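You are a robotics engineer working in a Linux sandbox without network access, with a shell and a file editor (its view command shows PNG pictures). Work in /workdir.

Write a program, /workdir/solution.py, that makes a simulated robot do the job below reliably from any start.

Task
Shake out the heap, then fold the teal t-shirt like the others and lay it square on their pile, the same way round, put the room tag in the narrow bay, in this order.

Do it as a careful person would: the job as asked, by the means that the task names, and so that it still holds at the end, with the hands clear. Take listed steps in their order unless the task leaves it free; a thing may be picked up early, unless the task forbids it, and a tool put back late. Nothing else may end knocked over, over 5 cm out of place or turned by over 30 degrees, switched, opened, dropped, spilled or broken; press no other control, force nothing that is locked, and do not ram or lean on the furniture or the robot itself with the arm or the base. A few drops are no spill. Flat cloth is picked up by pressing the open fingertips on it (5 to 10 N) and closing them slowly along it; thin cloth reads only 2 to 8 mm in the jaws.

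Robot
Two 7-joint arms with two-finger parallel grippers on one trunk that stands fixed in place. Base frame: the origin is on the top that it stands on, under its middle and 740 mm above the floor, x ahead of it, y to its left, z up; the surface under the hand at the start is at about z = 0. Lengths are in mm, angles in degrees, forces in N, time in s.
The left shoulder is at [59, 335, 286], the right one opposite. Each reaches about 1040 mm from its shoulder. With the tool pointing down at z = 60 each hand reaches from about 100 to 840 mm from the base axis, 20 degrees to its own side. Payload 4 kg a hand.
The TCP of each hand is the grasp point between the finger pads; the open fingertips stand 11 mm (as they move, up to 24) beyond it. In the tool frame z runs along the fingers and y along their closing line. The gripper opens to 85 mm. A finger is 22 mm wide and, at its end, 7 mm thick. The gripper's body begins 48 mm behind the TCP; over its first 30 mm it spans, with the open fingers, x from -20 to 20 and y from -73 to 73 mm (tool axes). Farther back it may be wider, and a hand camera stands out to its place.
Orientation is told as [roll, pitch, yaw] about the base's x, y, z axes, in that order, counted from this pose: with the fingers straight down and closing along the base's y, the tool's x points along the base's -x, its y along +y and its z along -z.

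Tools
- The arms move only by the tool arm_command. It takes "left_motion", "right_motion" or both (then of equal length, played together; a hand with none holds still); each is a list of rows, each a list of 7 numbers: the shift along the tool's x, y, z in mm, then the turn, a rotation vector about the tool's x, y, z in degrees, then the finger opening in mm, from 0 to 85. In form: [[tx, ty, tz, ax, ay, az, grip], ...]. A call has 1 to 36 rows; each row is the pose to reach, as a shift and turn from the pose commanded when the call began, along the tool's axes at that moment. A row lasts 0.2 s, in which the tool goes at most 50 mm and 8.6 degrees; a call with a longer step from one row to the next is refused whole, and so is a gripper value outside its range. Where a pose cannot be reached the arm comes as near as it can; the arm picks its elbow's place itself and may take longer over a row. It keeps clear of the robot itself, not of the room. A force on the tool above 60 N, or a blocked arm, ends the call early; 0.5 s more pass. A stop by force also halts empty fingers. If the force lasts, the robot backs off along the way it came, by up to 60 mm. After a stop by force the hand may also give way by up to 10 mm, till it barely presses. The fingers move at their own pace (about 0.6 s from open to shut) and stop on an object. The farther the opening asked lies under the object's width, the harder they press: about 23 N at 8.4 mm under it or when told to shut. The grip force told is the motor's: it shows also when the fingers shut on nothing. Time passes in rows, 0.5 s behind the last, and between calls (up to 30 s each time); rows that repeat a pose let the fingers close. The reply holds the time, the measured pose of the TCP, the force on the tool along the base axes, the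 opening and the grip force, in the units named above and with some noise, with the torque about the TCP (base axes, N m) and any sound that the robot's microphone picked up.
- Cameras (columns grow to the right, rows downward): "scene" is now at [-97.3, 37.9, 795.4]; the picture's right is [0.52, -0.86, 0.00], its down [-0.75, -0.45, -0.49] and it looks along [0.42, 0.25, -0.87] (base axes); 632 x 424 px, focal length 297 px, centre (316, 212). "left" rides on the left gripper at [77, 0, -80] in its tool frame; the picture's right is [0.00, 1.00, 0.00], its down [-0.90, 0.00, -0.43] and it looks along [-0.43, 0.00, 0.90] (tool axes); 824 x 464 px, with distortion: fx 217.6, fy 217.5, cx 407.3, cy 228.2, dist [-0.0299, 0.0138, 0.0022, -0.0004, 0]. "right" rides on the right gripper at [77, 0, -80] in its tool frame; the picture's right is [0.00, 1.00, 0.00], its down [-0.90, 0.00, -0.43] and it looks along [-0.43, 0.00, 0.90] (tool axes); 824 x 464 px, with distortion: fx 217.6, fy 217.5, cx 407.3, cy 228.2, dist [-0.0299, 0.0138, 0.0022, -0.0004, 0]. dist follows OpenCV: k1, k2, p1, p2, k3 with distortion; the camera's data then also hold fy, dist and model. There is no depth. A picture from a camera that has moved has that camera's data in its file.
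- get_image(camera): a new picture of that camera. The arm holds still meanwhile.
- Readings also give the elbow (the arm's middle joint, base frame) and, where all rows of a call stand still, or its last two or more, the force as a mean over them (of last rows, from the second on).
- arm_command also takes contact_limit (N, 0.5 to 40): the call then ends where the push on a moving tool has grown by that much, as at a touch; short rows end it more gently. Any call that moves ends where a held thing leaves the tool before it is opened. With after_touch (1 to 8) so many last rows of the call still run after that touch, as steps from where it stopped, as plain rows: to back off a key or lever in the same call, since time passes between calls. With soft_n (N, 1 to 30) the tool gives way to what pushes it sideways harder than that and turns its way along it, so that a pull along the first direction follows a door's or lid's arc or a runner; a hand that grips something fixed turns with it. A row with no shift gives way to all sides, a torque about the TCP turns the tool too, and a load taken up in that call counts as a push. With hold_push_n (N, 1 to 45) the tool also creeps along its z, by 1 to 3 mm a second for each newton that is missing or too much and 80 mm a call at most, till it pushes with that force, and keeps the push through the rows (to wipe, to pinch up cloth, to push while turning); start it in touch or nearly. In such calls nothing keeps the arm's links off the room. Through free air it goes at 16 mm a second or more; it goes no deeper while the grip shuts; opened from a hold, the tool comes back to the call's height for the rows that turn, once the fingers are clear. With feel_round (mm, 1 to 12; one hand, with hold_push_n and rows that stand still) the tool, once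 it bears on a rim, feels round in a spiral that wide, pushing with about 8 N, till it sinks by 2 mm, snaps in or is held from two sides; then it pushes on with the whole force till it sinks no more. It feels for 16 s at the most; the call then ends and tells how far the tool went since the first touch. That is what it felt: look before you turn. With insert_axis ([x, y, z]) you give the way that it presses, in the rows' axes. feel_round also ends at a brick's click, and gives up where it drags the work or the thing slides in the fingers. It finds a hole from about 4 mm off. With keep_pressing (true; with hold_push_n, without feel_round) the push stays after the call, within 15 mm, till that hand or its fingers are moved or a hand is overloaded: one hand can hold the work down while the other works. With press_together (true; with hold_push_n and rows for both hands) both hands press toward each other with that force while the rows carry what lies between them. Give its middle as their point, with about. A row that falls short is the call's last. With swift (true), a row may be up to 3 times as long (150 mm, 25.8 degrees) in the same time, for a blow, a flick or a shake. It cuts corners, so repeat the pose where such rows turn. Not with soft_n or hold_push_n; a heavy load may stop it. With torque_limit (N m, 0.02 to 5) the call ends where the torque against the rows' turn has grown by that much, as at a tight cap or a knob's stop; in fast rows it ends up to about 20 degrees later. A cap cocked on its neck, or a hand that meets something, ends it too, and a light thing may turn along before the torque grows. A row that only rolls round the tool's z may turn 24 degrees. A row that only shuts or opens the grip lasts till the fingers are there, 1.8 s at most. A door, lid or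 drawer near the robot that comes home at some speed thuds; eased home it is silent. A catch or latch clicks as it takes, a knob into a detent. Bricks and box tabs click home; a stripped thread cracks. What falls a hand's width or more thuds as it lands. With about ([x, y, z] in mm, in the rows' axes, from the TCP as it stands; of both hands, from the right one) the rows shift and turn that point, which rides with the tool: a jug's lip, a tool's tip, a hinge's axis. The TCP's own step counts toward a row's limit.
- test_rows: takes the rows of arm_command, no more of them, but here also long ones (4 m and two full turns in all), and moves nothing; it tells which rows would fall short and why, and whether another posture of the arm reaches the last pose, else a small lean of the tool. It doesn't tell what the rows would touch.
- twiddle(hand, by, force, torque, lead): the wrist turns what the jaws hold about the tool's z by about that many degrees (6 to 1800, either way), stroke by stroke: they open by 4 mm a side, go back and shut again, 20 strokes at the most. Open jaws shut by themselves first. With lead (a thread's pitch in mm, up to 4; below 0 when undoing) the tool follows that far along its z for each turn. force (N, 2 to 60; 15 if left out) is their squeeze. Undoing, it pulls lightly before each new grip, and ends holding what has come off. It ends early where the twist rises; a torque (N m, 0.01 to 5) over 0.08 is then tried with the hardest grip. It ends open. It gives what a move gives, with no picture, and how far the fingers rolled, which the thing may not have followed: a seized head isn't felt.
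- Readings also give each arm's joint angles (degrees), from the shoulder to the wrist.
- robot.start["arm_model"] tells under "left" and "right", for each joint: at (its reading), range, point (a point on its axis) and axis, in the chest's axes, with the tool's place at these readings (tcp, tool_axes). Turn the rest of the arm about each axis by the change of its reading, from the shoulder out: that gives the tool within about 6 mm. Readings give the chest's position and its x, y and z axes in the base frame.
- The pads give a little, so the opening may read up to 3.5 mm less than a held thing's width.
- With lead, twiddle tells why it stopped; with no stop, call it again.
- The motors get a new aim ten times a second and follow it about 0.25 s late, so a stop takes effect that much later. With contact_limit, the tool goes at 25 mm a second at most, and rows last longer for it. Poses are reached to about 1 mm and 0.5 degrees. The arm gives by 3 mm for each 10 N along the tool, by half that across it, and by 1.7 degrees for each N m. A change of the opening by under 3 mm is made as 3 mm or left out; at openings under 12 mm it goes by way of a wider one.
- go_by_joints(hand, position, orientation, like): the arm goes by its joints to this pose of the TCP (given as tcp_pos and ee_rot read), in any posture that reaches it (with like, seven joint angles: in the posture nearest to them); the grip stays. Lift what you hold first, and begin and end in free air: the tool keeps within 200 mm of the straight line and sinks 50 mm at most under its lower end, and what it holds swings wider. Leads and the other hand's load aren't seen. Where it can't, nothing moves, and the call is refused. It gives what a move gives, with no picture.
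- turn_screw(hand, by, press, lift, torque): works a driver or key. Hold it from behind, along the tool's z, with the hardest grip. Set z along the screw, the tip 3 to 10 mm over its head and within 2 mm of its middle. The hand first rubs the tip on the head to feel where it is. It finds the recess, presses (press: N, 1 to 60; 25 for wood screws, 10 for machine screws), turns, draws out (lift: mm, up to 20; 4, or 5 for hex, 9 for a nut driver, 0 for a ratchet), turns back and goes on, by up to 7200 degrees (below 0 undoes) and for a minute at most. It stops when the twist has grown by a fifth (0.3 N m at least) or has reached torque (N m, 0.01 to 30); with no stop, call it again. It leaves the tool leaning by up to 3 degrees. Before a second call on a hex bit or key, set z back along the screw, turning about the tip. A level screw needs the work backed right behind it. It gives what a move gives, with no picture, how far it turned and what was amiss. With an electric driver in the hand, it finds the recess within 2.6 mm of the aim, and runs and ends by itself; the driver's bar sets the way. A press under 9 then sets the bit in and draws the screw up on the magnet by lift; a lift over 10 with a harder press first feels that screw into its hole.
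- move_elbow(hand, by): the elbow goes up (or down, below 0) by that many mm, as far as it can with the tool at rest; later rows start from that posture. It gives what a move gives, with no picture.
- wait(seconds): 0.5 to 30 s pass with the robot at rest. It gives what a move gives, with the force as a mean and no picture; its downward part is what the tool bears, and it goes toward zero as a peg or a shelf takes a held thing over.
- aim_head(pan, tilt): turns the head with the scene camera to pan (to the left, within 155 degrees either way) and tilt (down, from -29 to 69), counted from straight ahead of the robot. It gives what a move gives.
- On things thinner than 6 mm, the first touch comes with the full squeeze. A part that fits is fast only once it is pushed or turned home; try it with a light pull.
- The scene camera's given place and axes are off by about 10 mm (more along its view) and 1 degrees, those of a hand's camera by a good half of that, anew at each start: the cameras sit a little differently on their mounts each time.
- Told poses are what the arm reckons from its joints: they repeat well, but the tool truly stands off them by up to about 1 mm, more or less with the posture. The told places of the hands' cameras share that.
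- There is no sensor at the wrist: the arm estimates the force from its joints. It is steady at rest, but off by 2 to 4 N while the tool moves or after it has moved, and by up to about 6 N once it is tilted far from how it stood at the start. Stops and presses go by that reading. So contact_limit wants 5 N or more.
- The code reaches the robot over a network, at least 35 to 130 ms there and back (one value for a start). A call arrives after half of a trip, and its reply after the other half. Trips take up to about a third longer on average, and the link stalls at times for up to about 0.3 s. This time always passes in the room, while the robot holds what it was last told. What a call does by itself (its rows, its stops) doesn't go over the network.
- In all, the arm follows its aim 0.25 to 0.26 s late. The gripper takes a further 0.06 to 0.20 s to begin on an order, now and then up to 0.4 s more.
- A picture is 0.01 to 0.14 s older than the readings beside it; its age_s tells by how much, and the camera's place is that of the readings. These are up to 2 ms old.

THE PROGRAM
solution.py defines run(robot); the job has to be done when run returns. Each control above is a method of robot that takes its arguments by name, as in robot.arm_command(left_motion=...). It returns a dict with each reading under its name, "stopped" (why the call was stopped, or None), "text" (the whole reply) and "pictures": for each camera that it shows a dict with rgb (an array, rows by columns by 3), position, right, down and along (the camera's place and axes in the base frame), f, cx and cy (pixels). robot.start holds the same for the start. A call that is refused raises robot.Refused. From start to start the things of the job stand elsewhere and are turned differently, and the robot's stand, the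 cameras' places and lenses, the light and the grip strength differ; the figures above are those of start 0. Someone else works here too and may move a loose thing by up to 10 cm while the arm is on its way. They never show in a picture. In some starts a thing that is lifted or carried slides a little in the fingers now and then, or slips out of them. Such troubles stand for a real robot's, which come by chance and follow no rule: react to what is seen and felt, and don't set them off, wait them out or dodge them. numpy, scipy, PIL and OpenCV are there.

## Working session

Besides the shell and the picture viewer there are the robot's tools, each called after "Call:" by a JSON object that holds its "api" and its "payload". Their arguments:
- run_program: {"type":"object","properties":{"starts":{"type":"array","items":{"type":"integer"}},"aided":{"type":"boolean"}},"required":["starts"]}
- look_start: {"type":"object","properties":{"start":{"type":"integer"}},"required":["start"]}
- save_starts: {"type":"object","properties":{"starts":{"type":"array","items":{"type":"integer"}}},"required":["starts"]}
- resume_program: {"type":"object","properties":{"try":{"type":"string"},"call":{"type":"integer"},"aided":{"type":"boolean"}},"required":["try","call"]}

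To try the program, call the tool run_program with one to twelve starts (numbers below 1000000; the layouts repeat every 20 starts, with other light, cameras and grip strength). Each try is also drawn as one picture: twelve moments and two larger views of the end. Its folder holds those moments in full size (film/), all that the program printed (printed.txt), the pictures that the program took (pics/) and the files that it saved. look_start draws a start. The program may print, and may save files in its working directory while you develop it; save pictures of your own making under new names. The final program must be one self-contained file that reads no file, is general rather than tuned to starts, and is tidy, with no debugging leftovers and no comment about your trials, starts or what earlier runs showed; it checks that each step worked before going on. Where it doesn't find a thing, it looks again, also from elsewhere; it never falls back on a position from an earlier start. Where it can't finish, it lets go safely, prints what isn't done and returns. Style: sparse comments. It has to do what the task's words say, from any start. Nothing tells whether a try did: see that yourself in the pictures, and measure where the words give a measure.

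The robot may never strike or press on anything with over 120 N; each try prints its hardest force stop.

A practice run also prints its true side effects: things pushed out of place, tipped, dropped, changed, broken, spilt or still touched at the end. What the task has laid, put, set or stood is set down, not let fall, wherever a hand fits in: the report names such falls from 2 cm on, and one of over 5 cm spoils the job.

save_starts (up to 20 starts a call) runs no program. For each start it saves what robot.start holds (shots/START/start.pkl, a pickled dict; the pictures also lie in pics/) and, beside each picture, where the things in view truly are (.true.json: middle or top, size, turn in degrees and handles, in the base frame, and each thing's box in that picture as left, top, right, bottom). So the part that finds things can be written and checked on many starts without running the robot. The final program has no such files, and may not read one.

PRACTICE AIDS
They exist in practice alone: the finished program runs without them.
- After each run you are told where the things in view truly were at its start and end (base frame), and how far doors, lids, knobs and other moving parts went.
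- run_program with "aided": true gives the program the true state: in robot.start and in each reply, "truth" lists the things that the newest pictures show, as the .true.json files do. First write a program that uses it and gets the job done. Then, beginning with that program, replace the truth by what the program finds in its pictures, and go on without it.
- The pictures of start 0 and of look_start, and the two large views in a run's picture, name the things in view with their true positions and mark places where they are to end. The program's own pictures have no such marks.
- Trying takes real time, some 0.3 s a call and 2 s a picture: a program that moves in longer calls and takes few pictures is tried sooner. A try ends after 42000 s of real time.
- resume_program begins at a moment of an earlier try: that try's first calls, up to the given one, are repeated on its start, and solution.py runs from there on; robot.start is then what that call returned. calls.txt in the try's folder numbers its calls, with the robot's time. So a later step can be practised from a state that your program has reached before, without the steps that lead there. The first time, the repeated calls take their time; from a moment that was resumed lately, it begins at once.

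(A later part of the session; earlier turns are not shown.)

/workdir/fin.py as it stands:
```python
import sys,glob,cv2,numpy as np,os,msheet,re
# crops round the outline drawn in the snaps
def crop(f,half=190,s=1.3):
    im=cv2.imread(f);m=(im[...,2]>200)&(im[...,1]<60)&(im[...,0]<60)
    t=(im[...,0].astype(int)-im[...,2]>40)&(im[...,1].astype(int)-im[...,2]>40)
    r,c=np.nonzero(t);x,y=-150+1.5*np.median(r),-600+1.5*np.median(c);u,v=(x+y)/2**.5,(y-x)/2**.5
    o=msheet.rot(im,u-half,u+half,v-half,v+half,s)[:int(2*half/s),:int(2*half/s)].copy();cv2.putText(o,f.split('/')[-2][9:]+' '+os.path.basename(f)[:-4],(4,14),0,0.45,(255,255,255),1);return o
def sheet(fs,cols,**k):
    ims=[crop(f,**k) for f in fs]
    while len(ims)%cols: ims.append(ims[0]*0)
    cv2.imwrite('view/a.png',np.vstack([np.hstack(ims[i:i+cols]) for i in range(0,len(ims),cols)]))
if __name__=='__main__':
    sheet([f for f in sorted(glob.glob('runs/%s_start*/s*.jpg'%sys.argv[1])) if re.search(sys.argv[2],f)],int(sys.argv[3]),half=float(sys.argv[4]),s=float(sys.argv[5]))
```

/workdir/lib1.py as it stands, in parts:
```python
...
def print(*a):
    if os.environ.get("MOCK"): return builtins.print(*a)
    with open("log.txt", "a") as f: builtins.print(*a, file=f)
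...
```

View /workdir/view/a.png

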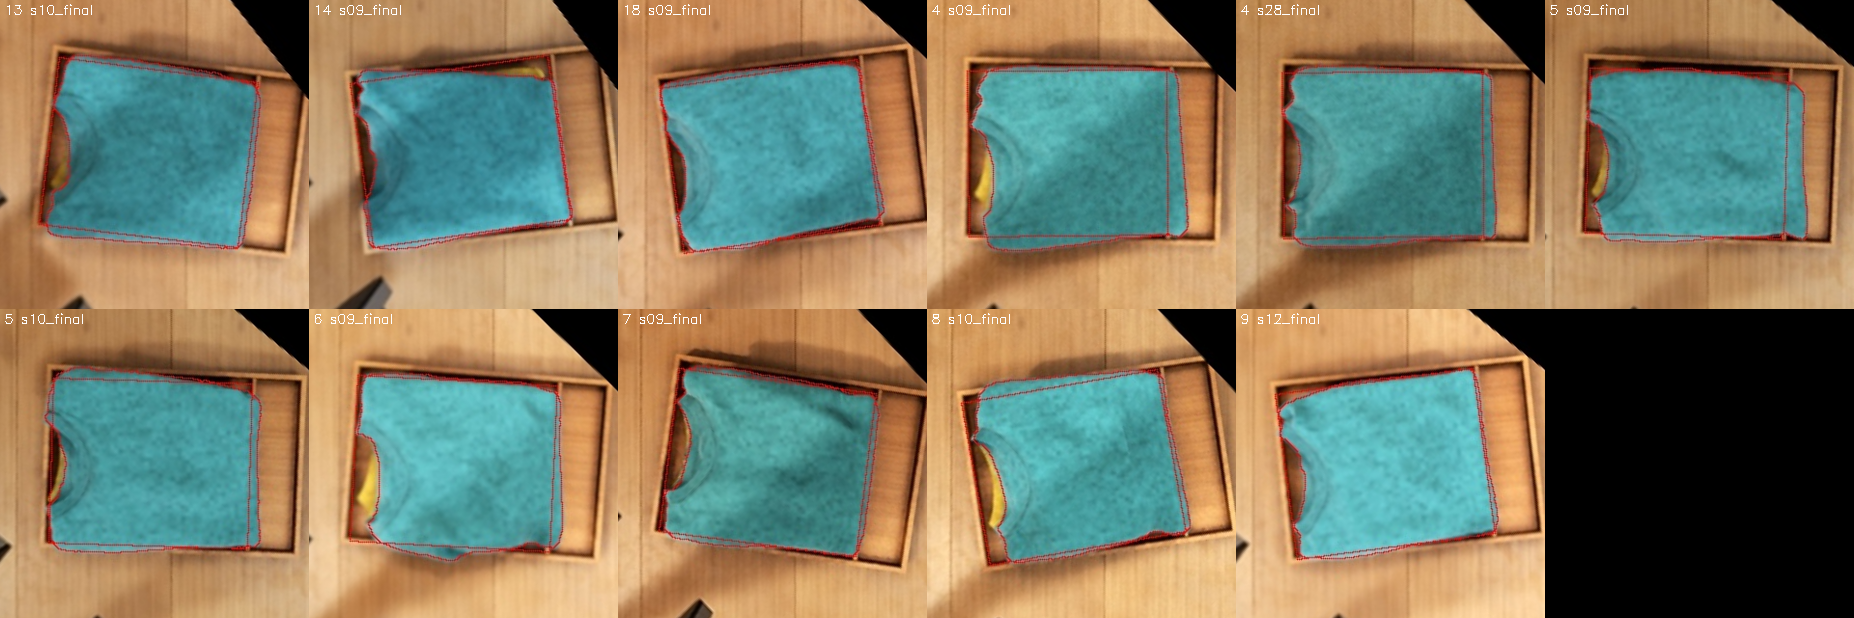

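```bash
cd /workdir && python -c "
import fin,glob
fs=[f for n in (2,4) for f in sorted(glob.glob('runs/012_start%d/s*.jpg'%n)) if ('open' in f or 'strip' in f) and int(f.split('/')[-1][1:3])>7]
print(len(fs));fin.sheet(fs,9,half=310,s=2.9)
"; grep -E 'FIT|COLLAR|SEAM' runs/012_start2/log.txt | cut -c1-100 | tail -n +9; sed -n '/FINAL/,$p' runs/012_start13/log.txt | grep -v TRUTH | head -9 | cut -c1-520
```

```text
32
[3892] FIT [ 425. -103.] 290 426
[4770] FIT [561. 119.] 40 360
[5376] FIT [583. 257.] 40 798
[5556] FIT [198. -54.] 226 1326
[5556] COLLAR 2.0 0 gap 4 hem 8 shoulder 3 5
[5556] SEAM [0.51 0.46]
[6135] FIT [723. 355.] 38 342
[6621] FIT [499. 291.] 56 552
[7091] FIT [563. -22.] 286 348
[7541] FIT [150. 165.] 144 480
[7934] FIT [415. -75.] 258 582
[7934] COLLAR 2.11 12 gap 31 hem 205 shoulder 34 60
[7934] SEAM [0.52 0.45]
[8464] FIT [626. 271.] 32 510
[3959] FINAL beyond (left right collar fold) [ 8.  4. -4.  3.] box [ 0. -3.] 0.7
[3964] MOVE 2 {'swift': True} t=211.0 miss 2 r [329, -561, 291, -90, -6, 5] w 39.6 F [0.2, -0.3, 1.8] q[-35,13,8,91,-2,84,133] 
[3968] MOVE 3 {'swift': True} t=212.2 miss 0 l [645, 167, 270, -195, 0, 0] w 40.3 F [-2.6, -0.3, -0.4] q[10,46,-17,42,12,94,-6] 
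[3969] BAY [684. 145.] 128.0 0.107
[3979] MOVE 9 {'swift': True} t=215.3 miss 22 l [169, -294, 268, -259, 1, -2] w 40.3 F [0.6, -0.9, 1.0] q[71,50,-31,36,24,95,-10] 
TEXT None | t: 215.3 | left hand out of reach, approached as far as the arm can: row 9 (row 9: the arm would meet the other arm; short by 23.0 mm and 2.0 degrees) | left joints allow a turn about the tool's z of: [0.0, -180.0]
[3981] MOVE 1 {'swift': True} t=216.1 miss 23 l [171, -294, 268, -259, 1, -2] w 40.3 F [1.0, -0.9, 1.0] q[71,50,-31,36,24,95,-10] 
TEXT None | t: 216.1 | left hand out of reach, approached as far as the arm can: row 1 (row 1: the arm would meet the other arm; short by 22.0 mm and 2.0 degrees) | left joints allow a turn about the tool's z of: [0.0, -180.0]
[3981] SETBACK an arm does not get to its place
numpy/_core/fromnumeric.py:3860: RuntimeWarning: Mean of empty slice.
  return _methods._mean(a, axis=axis, dtype=dtype,
numpy/_core/_methods.py:144: RuntimeWarning: invalid value encountered in scalar divide
  ret = ret.dtype.type(ret / rcount)
Traceback (most recent call last):
  File "<string>", line 4, in <module>
    print(len(fs));fin.sheet(fs,9,half=310,s=2.9)
                   ~~~~~~~~~^^^^^^^^^^^^^^^^^^^^^
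  File "/workdir/fin.py", line 9, in sheet
    ims=[crop(f,**k) for f in fs]
         ~~~~^^^^^^^
  File "/workdir/fin.py", line 7, in crop
    o=msheet.rot(im,u-half,u+half,v-half,v+half,s)[:int(2*half/s),:int(2*half/s)].copy();cv2.putText(o,f.split('/')[-2][9:]+' '+os.path.basename(f)[:-4],(4,14),0,0.45,(255,255,255),1);return o
      ~~~~~~~~~~^^^^^^^^^^^^^^^^^^^^^^^^^^^^^^^^^^
  File "/workdir/msheet.py", line 4, in rot
    U,V=np.meshgrid(np.arange(u1,u0,-s),np.arange(v1,v0,-s),indexing='ij');X,Y=(U-V)/2**.5,(U+V)/2**.5
                    ~~~~~~~~~^^^^^^^^^^
ValueError: arange: cannot compute length
```

View /workdir/view/a.png

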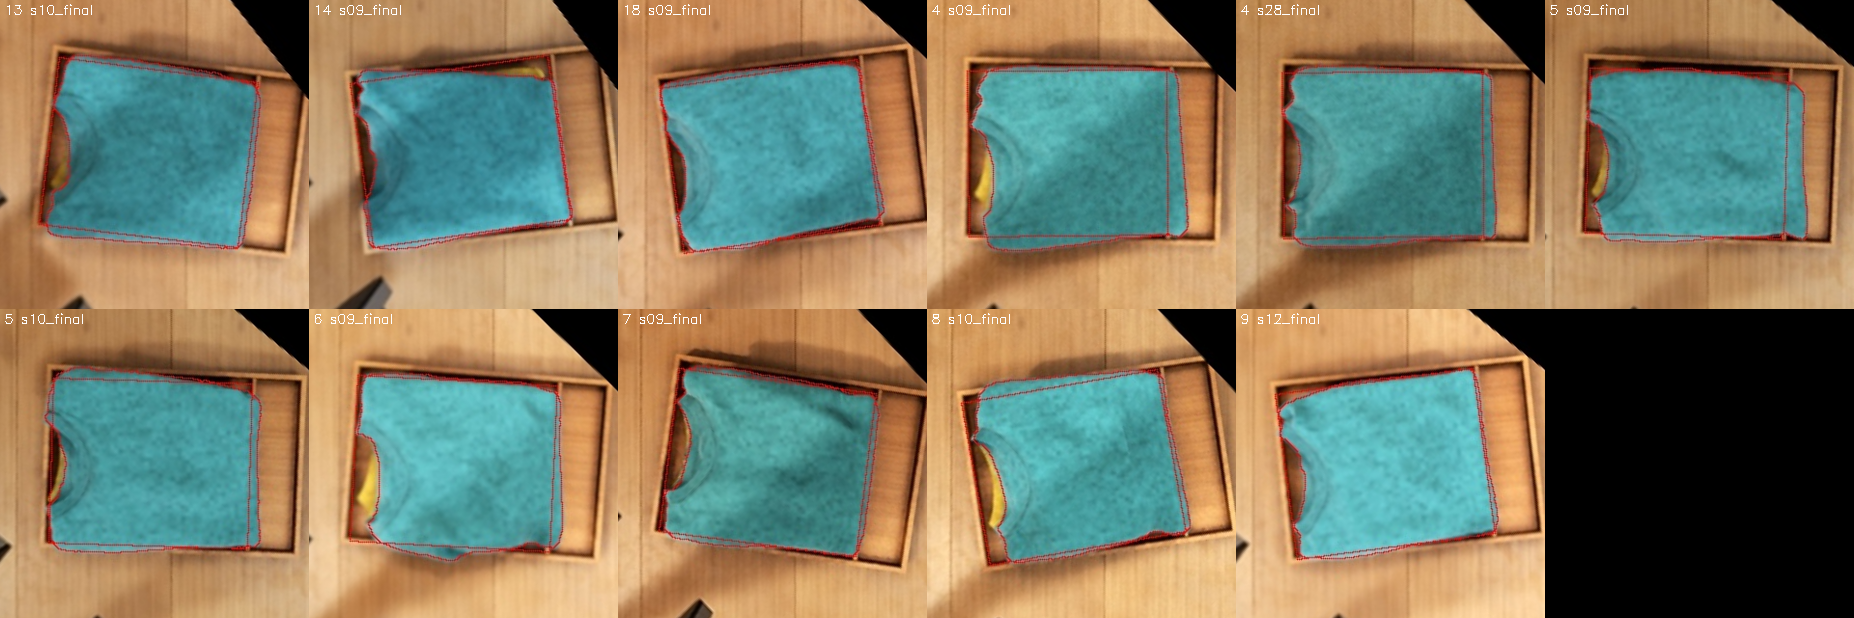

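```bash
cd /workdir && cat > seq.py <<'E'
import sys,glob,cv2,numpy as np,os,msheet,re
def crop(f,s):
    o=msheet.rot(cv2.imread(f),0,620,-540,80,s)[:int(620/s),:int(620/s)].copy();cv2.putText(o,f.split('/')[-2][9:]+' '+os.path.basename(f)[:-4],(4,14),0,0.45,(255,255,255),1);return o
def sheet(fs,cols,s):
    ims=[crop(f,s) for f in fs]
    while len(ims)%cols: ims.append(ims[0]*0)
    cv2.imwrite('view/a.png',np.vstack([np.hstack(ims[i:i+cols]) for i in range(0,len(ims),cols)]))
E
python -c "
import seq,glob
fs=[f for n in (2,4) for f in sorted(glob.glob('runs/012_start%d/s*.jpg'%n)) if ('open' in f or 'strip' in f) and int(f.split('/')[-1][1:3])>7]
print(len(fs));seq.sheet(fs,9,2.9)
"
```

```text
32
```

View /workdir/view/a.png

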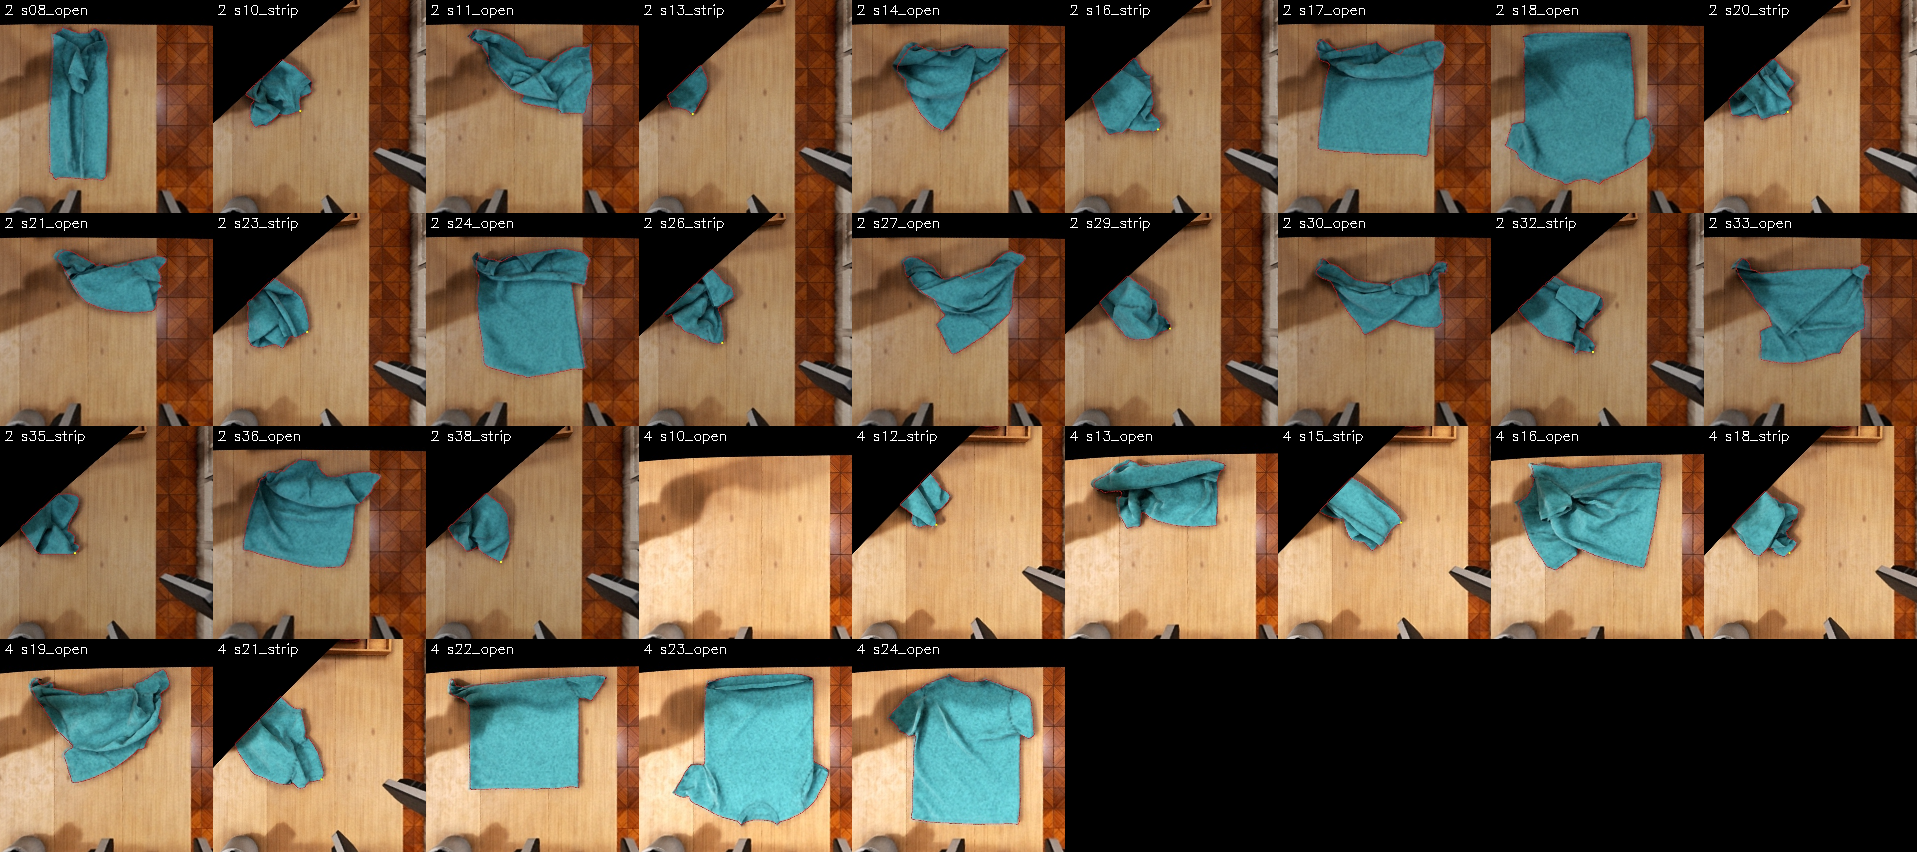

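```bash
cd /workdir && for n in 18 4; do echo == $n; tac runs/012_start$n/log.txt | sed '/FINAL/q' | tac | grep -v 'TRUTH\|BAY \[' | sed -e 's/ q\[[^]]*\]//g' -e 's/| t:.*//' -e 's/^\[[0-9]*\] //' | cut -c1-150 | grep -v swift | head -42; done; for n in 8 9 13; do echo == $n;  grep -E 'FIT|COLLAR|OPEN|SIDE' runs/012_start$n/log.txt | cut -c1-110; done
```

```text
== 18
FINAL beyond (left right collar fold) [ 0.  3. -2.  2.] box [-2. -1.] 0.5
TAG (array([ 168.7, -236.5]), 64, 74, 32)
MOVE 3  t=199.5 miss 2 l [168, -237, 15, -206, 0, 0] w 85.2 F [0.6, 0.7, 0.8] 
MOVE 1 {'contact_limit': 10} t=200.9 miss 1 l [169, -236, -5, -206, 0, 0] w 85.2 F [1.0, 0.5, 1.9] 
MOVE 3  t=202.1 miss 1 l [169, -237, -5, -206, 0, 0] w 62.0 F [0.3, 0.7, 1.0] 
SETBACK the fingers missed the tag
MOVE 3  t=203.7 miss 0 l [169, -236, -5, -206, 0, 0] w 72.0 F [0.4, 0.8, 1.0] r [329, -560, 290, -90, -6, 5] w 50.4 F [-0.1, 1.0, -2.0] 
MOVE 5  t=205.4 miss 1 l [169, -237, 180, -206, 0, 0] w 72.0 F [-0.5, 0.1, -0.6] r [329, -560, 290, -90, -6, 5] w 50.4 F [0.1, 0.8, -1.9] 
TAG (array([ 251. , -184.4]), 63, 73, 32)
MOVE 3  t=217.5 miss 0 l [251, -185, 17, -206, 0, 0] w 85.2 F [-1.2, 0.4, 1.2] 
MOVE 1 {'contact_limit': 10} t=219.0 miss 1 l [251, -184, -6, -206, 0, 0] w 85.2 F [1.2, -0.3, 1.2] 
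MOVE 3  t=220.2 miss 1 l [251, -185, -4, -206, 0, 0] w 74.8 F [1.6, 0.2, 1.5] 
MOVE 18  t=224.4 miss 3 l [744, 256, 128, -218, 0, 0] w 74.8 F [-0.2, 0.3, 0.2] 
MOVE 1  t=225.6 miss 1 l [742, 257, 91, -218, 0, 0] w 74.8 F [0.1, 0.5, -0.7] 
MOVE 2  t=226.6 miss 2 l [744, 257, 26, -218, 0, 0] w 74.8 F [0.0, 0.1, -0.2] 
MOVE 1 {'contact_limit': 6} t=228.6 miss 3 l [742, 255, 2, -218, 0, 0] w 74.8 F [0.6, -0.5, 1.4] 
TEXT stopped in row 1 (left hand): the force on the tool changed by as much as was asked; the commanded pose now lies on the row's line, as far along 
MOVE 5  t=230.6 miss 1 l [742, 256, 92, -218, 0, 0] w 85.2 F [0.1, 0.5, -0.8] 
MOVE 2  t=231.6 miss 1 l [742, 256, 150, -218, 0, 0] w 85.2 F [-0.2, 0.7, -0.1] 
TAG IN BAY (array([25., -2.]), 0)
== 4
FINAL beyond (left right collar fold) [ 6.  3. -6. 10.] box [ 1. -8.] 0.5
TAG (array([ 222. , -286.5]), 52, 72, 31)
MOVE 3  t=518.4 miss 1 l [221, -287, 16, -218, 0, 0] w 85.2 F [0.5, -0.6, -0.3] 
MOVE 1 {'contact_limit': 10} t=519.8 miss 0 l [222, -286, -5, -218, 0, 0] w 85.2 F [1.0, -0.1, 0.4] 
MOVE 3  t=521.0 miss 1 l [223, -286, -5, -218, 0, 0] w 62.0 F [1.2, 0.5, -0.2] 
SETBACK the fingers missed the tag
MOVE 3  t=523.3 miss 1 l [223, -286, -5, -218, 0, 0] w 72.0 F [0.2, -0.3, -0.5] r [329, -561, 290, -90, -6, 5] w 50.4 F [0.5, -1.4, -0.3] 
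MOVE 5  t=525.0 miss 2 l [221, -287, 180, -218, 0, 0] w 72.0 F [0.6, -1.8, -0.6] r [329, -560, 289, -90, -6, 5] w 50.4 F [0.5, -1.4, -0.3] 
TAG (array([ 224.2, -340.7]), 55, 73, 31)
MOVE 3  t=536.6 miss 1 l [224, -340, 16, -215, 0, 0] w 85.2 F [0.7, -0.4, -0.4] 
MOVE 1 {'contact_limit': 10} t=538.1 miss 1 l [225, -340, -6, -215, 0, 0] w 85.2 F [0.7, 1.2, -0.6] 
MOVE 3  t=539.2 miss 1 l [224, -341, -5, -215, 0, 0] w 74.8 F [1.0, -0.4, 0.5] 
MOVE 20  t=543.9 miss 1 l [746, 193, 130, -227, 1, 0] w 74.8 F [0.0, 0.0, -0.2] 
MOVE 1  t=544.8 miss 3 l [748, 191, 94, -226, 1, 0] w 74.8 F [0.4, -0.7, 1.4] 
MOVE 2  t=545.8 miss 4 l [746, 190, 21, -226, 0, 0] w 74.8 F [1.4, -0.8, 1.2] 
MOVE 1 {'contact_limit': 6} t=547.3 miss 12 l [746, 190, 11, -226, 0, 0] w 74.8 F [0.2, -0.9, 0.1] 
TEXT stopped in row 1 (left hand): the force on the tool changed by as much as was asked; the commanded pose now lies on the row's line, as far along 
SETBACK the tag does not go down to the bottom
MOVE 2  t=548.3 miss 1 r [330, -560, 351, -90, -6, 5] w 50.4 F [0.3, 0.8, -1.1] 
MOVE 17  t=553.3 miss 2 l [447, 91, 12, -226, 0, 0] w 74.8 F [0.8, 0.1, -1.3] 
MOVE 3  t=554.8 miss 1 l [448, 91, 13, -226, 0, 0] w 84.8 F [0.1, 1.0, -0.2] r [330, -560, 289, -90, -6, 5] w 60.4 F [-0.3, 0.1, 0.3] 
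MOVE 4  t=556.2 miss 1 l [448, 91, 181, -226, 0, 0] w 84.8 F [1.2, -1.1, -0.6] r [330, -560, 289, -90, -6, 5] w 60.4 F [-0.2, 0.1, 0.4] 
TAG (array([448.2,  87.7]), 43, 74, 31)
MOVE 3  t=565.6 miss 1 l [449, 87, 17, -227, 0, 0] w 84.8 F [1.6, -0.5, -1.2] 
MOVE 1 {'contact_limit': 10} t=567.1 miss 1 l [447, 88, -6, -227, 0, 0] w 84.8 F [1.1, -0.7, -0.1] 
MOVE 3  t=568.3 miss 1 l [449, 88, -5, -228, 0, 0] w 75.2 F [0.2, -0.3, 0.7] 
MOVE 10  t=570.3 miss 97 l [660, 152, 114, -227, 0, 0] w 62.0 F [1.2, -0.8, -1.1] 
TEXT stopped in row 8 (left hand): the held thing left the tool; the commanded pose is now the measured one 
SETBACK the load slipped out of the fingers
MOVE 3  t=571.7 miss 0 l [660, 152, 114, -227, 0, 0] w 72.0 F [0.4, -0.1, -1.1] r [330, -560, 290, -90, -6, 5] w 70.4 F [-0.7, -2.5, -0.2] 
MOVE 2  t=572.8 miss 1 l [660, 152, 180, -227, 0, 0] w 72.0 F [0.1, -1.3, -0.1] r [330, -560, 290, -90, -6, 5] w 70.4 F [-0.8, -2.5, -0.2] 
TAG (array([605.7, 127. ]), 40, 73, 32)
MOVE 3  t=580.1 miss 1 l [605, 126, 16, -230, 0, 0] w 85.2 F [1.1, -1.2, -0.1] 
MOVE 1 {'contact_limit': 10} t=581.5 miss 0 l [606, 127, -5, -230, 0, 0] w 85.2 F [0.7, -1.3, 0.3] 
MOVE 3  t=582.7 miss 1 l [606, 128, -5, -230, 0, 0] w 74.8 F [0.8, -0.2, -0.4] 
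MOVE 8  t=584.9 miss 1 l [746, 189, 129, -227, 0, 0] w 74.8 F [0.8, 0.0, -0.4] 
MOVE 1  t=585.9 miss 4 l [750, 192, 95, -226, 0, 0] w 74.8 F [1.0, -0.4, 2.0] 
MOVE 2  t=586.8 miss 4 l [746, 193, 21, -226, 0, 0] w 74.8 F [0.3, -0.3, -0.6] 
MOVE 1 {'contact_limit': 6} t=588.3 miss 3 l [749, 192, 2, -226, 0, 0] w 74.8 F [-1.4, -0.9, 3.9] 
MOVE 5  t=590.8 miss 3 l [749, 192, 88, -226, 0, 0] w 85.2 F [0.8, 0.3, -0.2] 
MOVE 2  t=591.8 miss 1 l [749, 192, 149, -226, 2, -1] w 85.2 F [-0.7, 0.3, -1.6] 
TAG IN BAY (array([26., -2.]), 1)
== 8
[900] FIT [224. 138.] 186 792
[900] COLLAR 1.59 -2 gap 4 hem 186 shoulder 31 34
[1521] FIT [555. 186.] 42 1038
[1521] COLLAR 6.97 2 gap 14 hem 14 shoulder 9 13
[1540] OPEN sides [ 159. -159.] angle 42.4 42 y -427.0 10.0 hem -410.0 x -210.0 182.0 area 131574
[2084] FIT [ 250. -113.] 224 1518
[2084] COLLAR 0.75 -1 gap 3 hem 7 shoulder 7 2
[2538] FIT [553. 182.] 42 1146
[2538] COLLAR 1.19 3 gap 8 hem 11 shoulder 6 5
[2538] OPEN sides [ 158. -158.] angle 43.9 45 y -417.0 13.0 hem -413.0 x -203.0 197.0 area 134772
[2538] SIDE -1 [147, 179, 191, 202, 158, 158, 157, 157, 154, 120]
[2781] SIDE -1 [86, 89, 84, 84, 83, 82, 81, 79, 78, 68]
[2781] SIDE 1 [137, 173, 189, 196, 149, 156, 158, 159, 162, 72]
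[3036] SIDE 1 [76, 81, 81, 83, 85, 85, 84, 82, 79, 70]
== 9
[1152] FIT [599. 394.] 66 540
[2576] FIT [603. 305.] 52 630
[3030] FIT [246. -45.] 230 1188
[3030] COLLAR 1.29 -1 gap 8 hem 22 shoulder 7 2
[3454] FIT [490. 289.] 46 1056
[3454] COLLAR 2.14 -4 gap 11 hem 10 shoulder 17 5
[3454] OPEN sides [ 154. -154.] angle 45.3 42 y -419.0 16.0 hem -414.0 x -194.0 186.0 area 133355
[3454] SIDE -1 [147, 185, 192, 192, 153, 153, 153, 153, 154, 151]
[3687] SIDE -1 [80, 80, 81, 81, 83, 85, 84, 84, 83, 80]
[3687] SIDE 1 [144, 177, 184, 180, 143, 150, 156, 156, 159, 89]
[3895] SIDE 1 [85, 87, 90, 92, 94, 94, 94, 92, 89, 74]
== 13
[1031] FIT [573. 182.] 44 894
[1543] FIT [ 199. -178.] 226 1362
[1543] COLLAR 3.9 5 gap 23 hem 11 shoulder 21 4
[2051] FIT [ 233. -190.] 228 1170
[2051] COLLAR 1.91 -2 gap 7 hem 6 shoulder 7 4
[2519] FIT [486. 129.] 44 948
[2519] COLLAR 2.19 -3 gap 10 hem 12 shoulder 19 8
[2519] OPEN sides [ 151. -151.] angle 45.0 41 y -417.0 17.0 hem -411.0 x -202.0 202.0 area 133090
[2519] SIDE -1 [145, 198, 201, 195, 150, 151, 151, 148, 147, 144]
[2780] SIDE -1 [87, 86, 84, 87, 86, 85, 85, 83, 78, 71]
[2780] SIDE 1 [143, 178, 201, 184, 147, 149, 152, 162, 166, 85]
[3029] SIDE 1 [86, 87, 88, 90, 90, 90, 89, 88, 84, 74]
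```

```bash
cd /workdir && python -c "
import seq,glob
fs=[f for n in (9,13) for f in sorted(glob.glob('runs/012_start%d/s*.jpg'%n)) if ('open' in f or 'strip' in f)][:12]
fs+=sorted(glob.glob('runs/012_start6/s*.jpg'))[3:8]
print(len(fs));seq.sheet(fs,6,2.0)
"; grep -E '\] PILE|PLACE' runs/012_start13/log.txt; grep -v TRUTH runs/012_start13/log.txt | python -c "
import sys,re
for l in sys.stdin:
    F=[max(abs(float(x)) for x in f.split(',')) for f in re.findall(r'F \[([^]]*)\]',l)]
    if F and max(F)>5 and 'hold_push' not in l: print(re.sub(r' q\[[^]]*\]','',l)[:200].strip())
" | head; grep -v TRUTH runs/012_start9/log.txt | sed -e 's/ q\[[^]]*\]//g' -e 's/ F \[[^]]*\]//g' | sed -n '9,32p' | cut -c1-150
```

```text
16
[32] PLACE trunk 475 tray 472 top 430.0
[3377] PILE [589. 263.] 128.0 220 183
[3741] PILE AGAIN (array([-1.,  1.]), np.float64(2.4))
[48] MOVE 11 {'swift': True} t=16.0 miss 4 r [333, -560, 288, -90, -6, 5] w 85.1 
[54] MOVE 9 {'swift': True} t=18.7 miss 1 l [494, 763, 235, -135, 0, 0] w 85.1 
[60] MOVE 2 {'swift': True} t=20.6 miss 1 l [561, 682, 90, -165, 0, 0] w 50.3 
[63] ELBOW left 35 22.4 [-41.9, 51.6, -14.6, 63.5, 12.4, 66.1, 13.5]
[90] MOVE 3  t=24.3 miss 1 l [561, 682, 3, -165, 0, 0] w 50.3 
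[157] MOVE 8 {'hold_push_n': 7} t=27.4 miss 2 l [556, 708, 3, -166, 0, 0] w 4.4 
[276] MOVE 26 {'swift': True} t=33.3 miss 2 l [328, -51, 475, -166, 4, -7] w 4.1 
[371] MOVE 14 {'swift': True} t=37.5 miss 3 l [336, 428, 29, -165, 0, 0] w 4.1 
[471] MOVE 8 {'swift': True} t=41.1 miss 3 r [327, 38, 252, -91, 0, 0] w 85.1 
[558] MOVE 2 {'swift': True} t=43.2 miss 1 r [288, 65, 89, -98, 0, 0] w 40.3 
[621] MOVE 3  t=44.4 miss 1 r [287, 64, 4, -97, 0, 0] w 40.3 
[704] MOVE 8 {'hold_push_n': 7} t=46.8 miss 1 r [308, 62, 4, -98, 0, 0] w 4.1 
[851] MOVE 19 {'swift': True} t=52.5 miss 1 l [145, 79, 307, -210, -8, 23] w 4.1 r [397, -169, 305, -45, -3, -2] w 3.7 
[1008] MOVE 14  t=56.0 miss 3 l [389, 325, 7, -211, 0, 0] w 4.1 r [638, 79, 6, -44, 0, 0] w 3.7 
[1137] MOVE 5  t=59.2 miss 2 l [388, 325, 67, -211, 0, 0] w 50.0 r [638, 79, 67, -44, 0, 0] w 49.6 
[1146] MOVE 6 {'swift': True} t=61.6 miss 1 l [290, 228, 345, -135, -23, 10] w 85.1 r [416, 40, 346, -135, 0, 0] w 49.6 
[1152] FIT [599. 394.] 66 540
[1164] MOVE 8 {'swift': True} t=66.4 miss 7 r [337, -559, 291, -90, -6, 5] w 49.6 
[1170] MOVE 6 {'swift': True} t=68.2 miss 1 l [479, 130, 269, -206, 0, 0] w 85.1 
[1179] MOVE 7 {'swift': True} t=70.5 miss 2 l [350, 334, 87, -91, 0, 0] w 50.3 
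[1195] MOVE 3  t=71.7 miss 1 l [351, 335, 3, -92, 0, 0] w 50.3 
[1302] MOVE 8 {'hold_push_n': 7} t=74.4 miss 2 l [325, 336, 1, -92, 0, 0] w 3.7 
[1520] MOVE 22 {'swift': True} t=81.0 miss 3 l [327, -47, 534, -92, 9, -13] w 3.7 
[1636] MOVE 15 {'swift': True} t=84.7 miss 3 l [335, 427, 30, -91, 0, 0] w 3.3 
```

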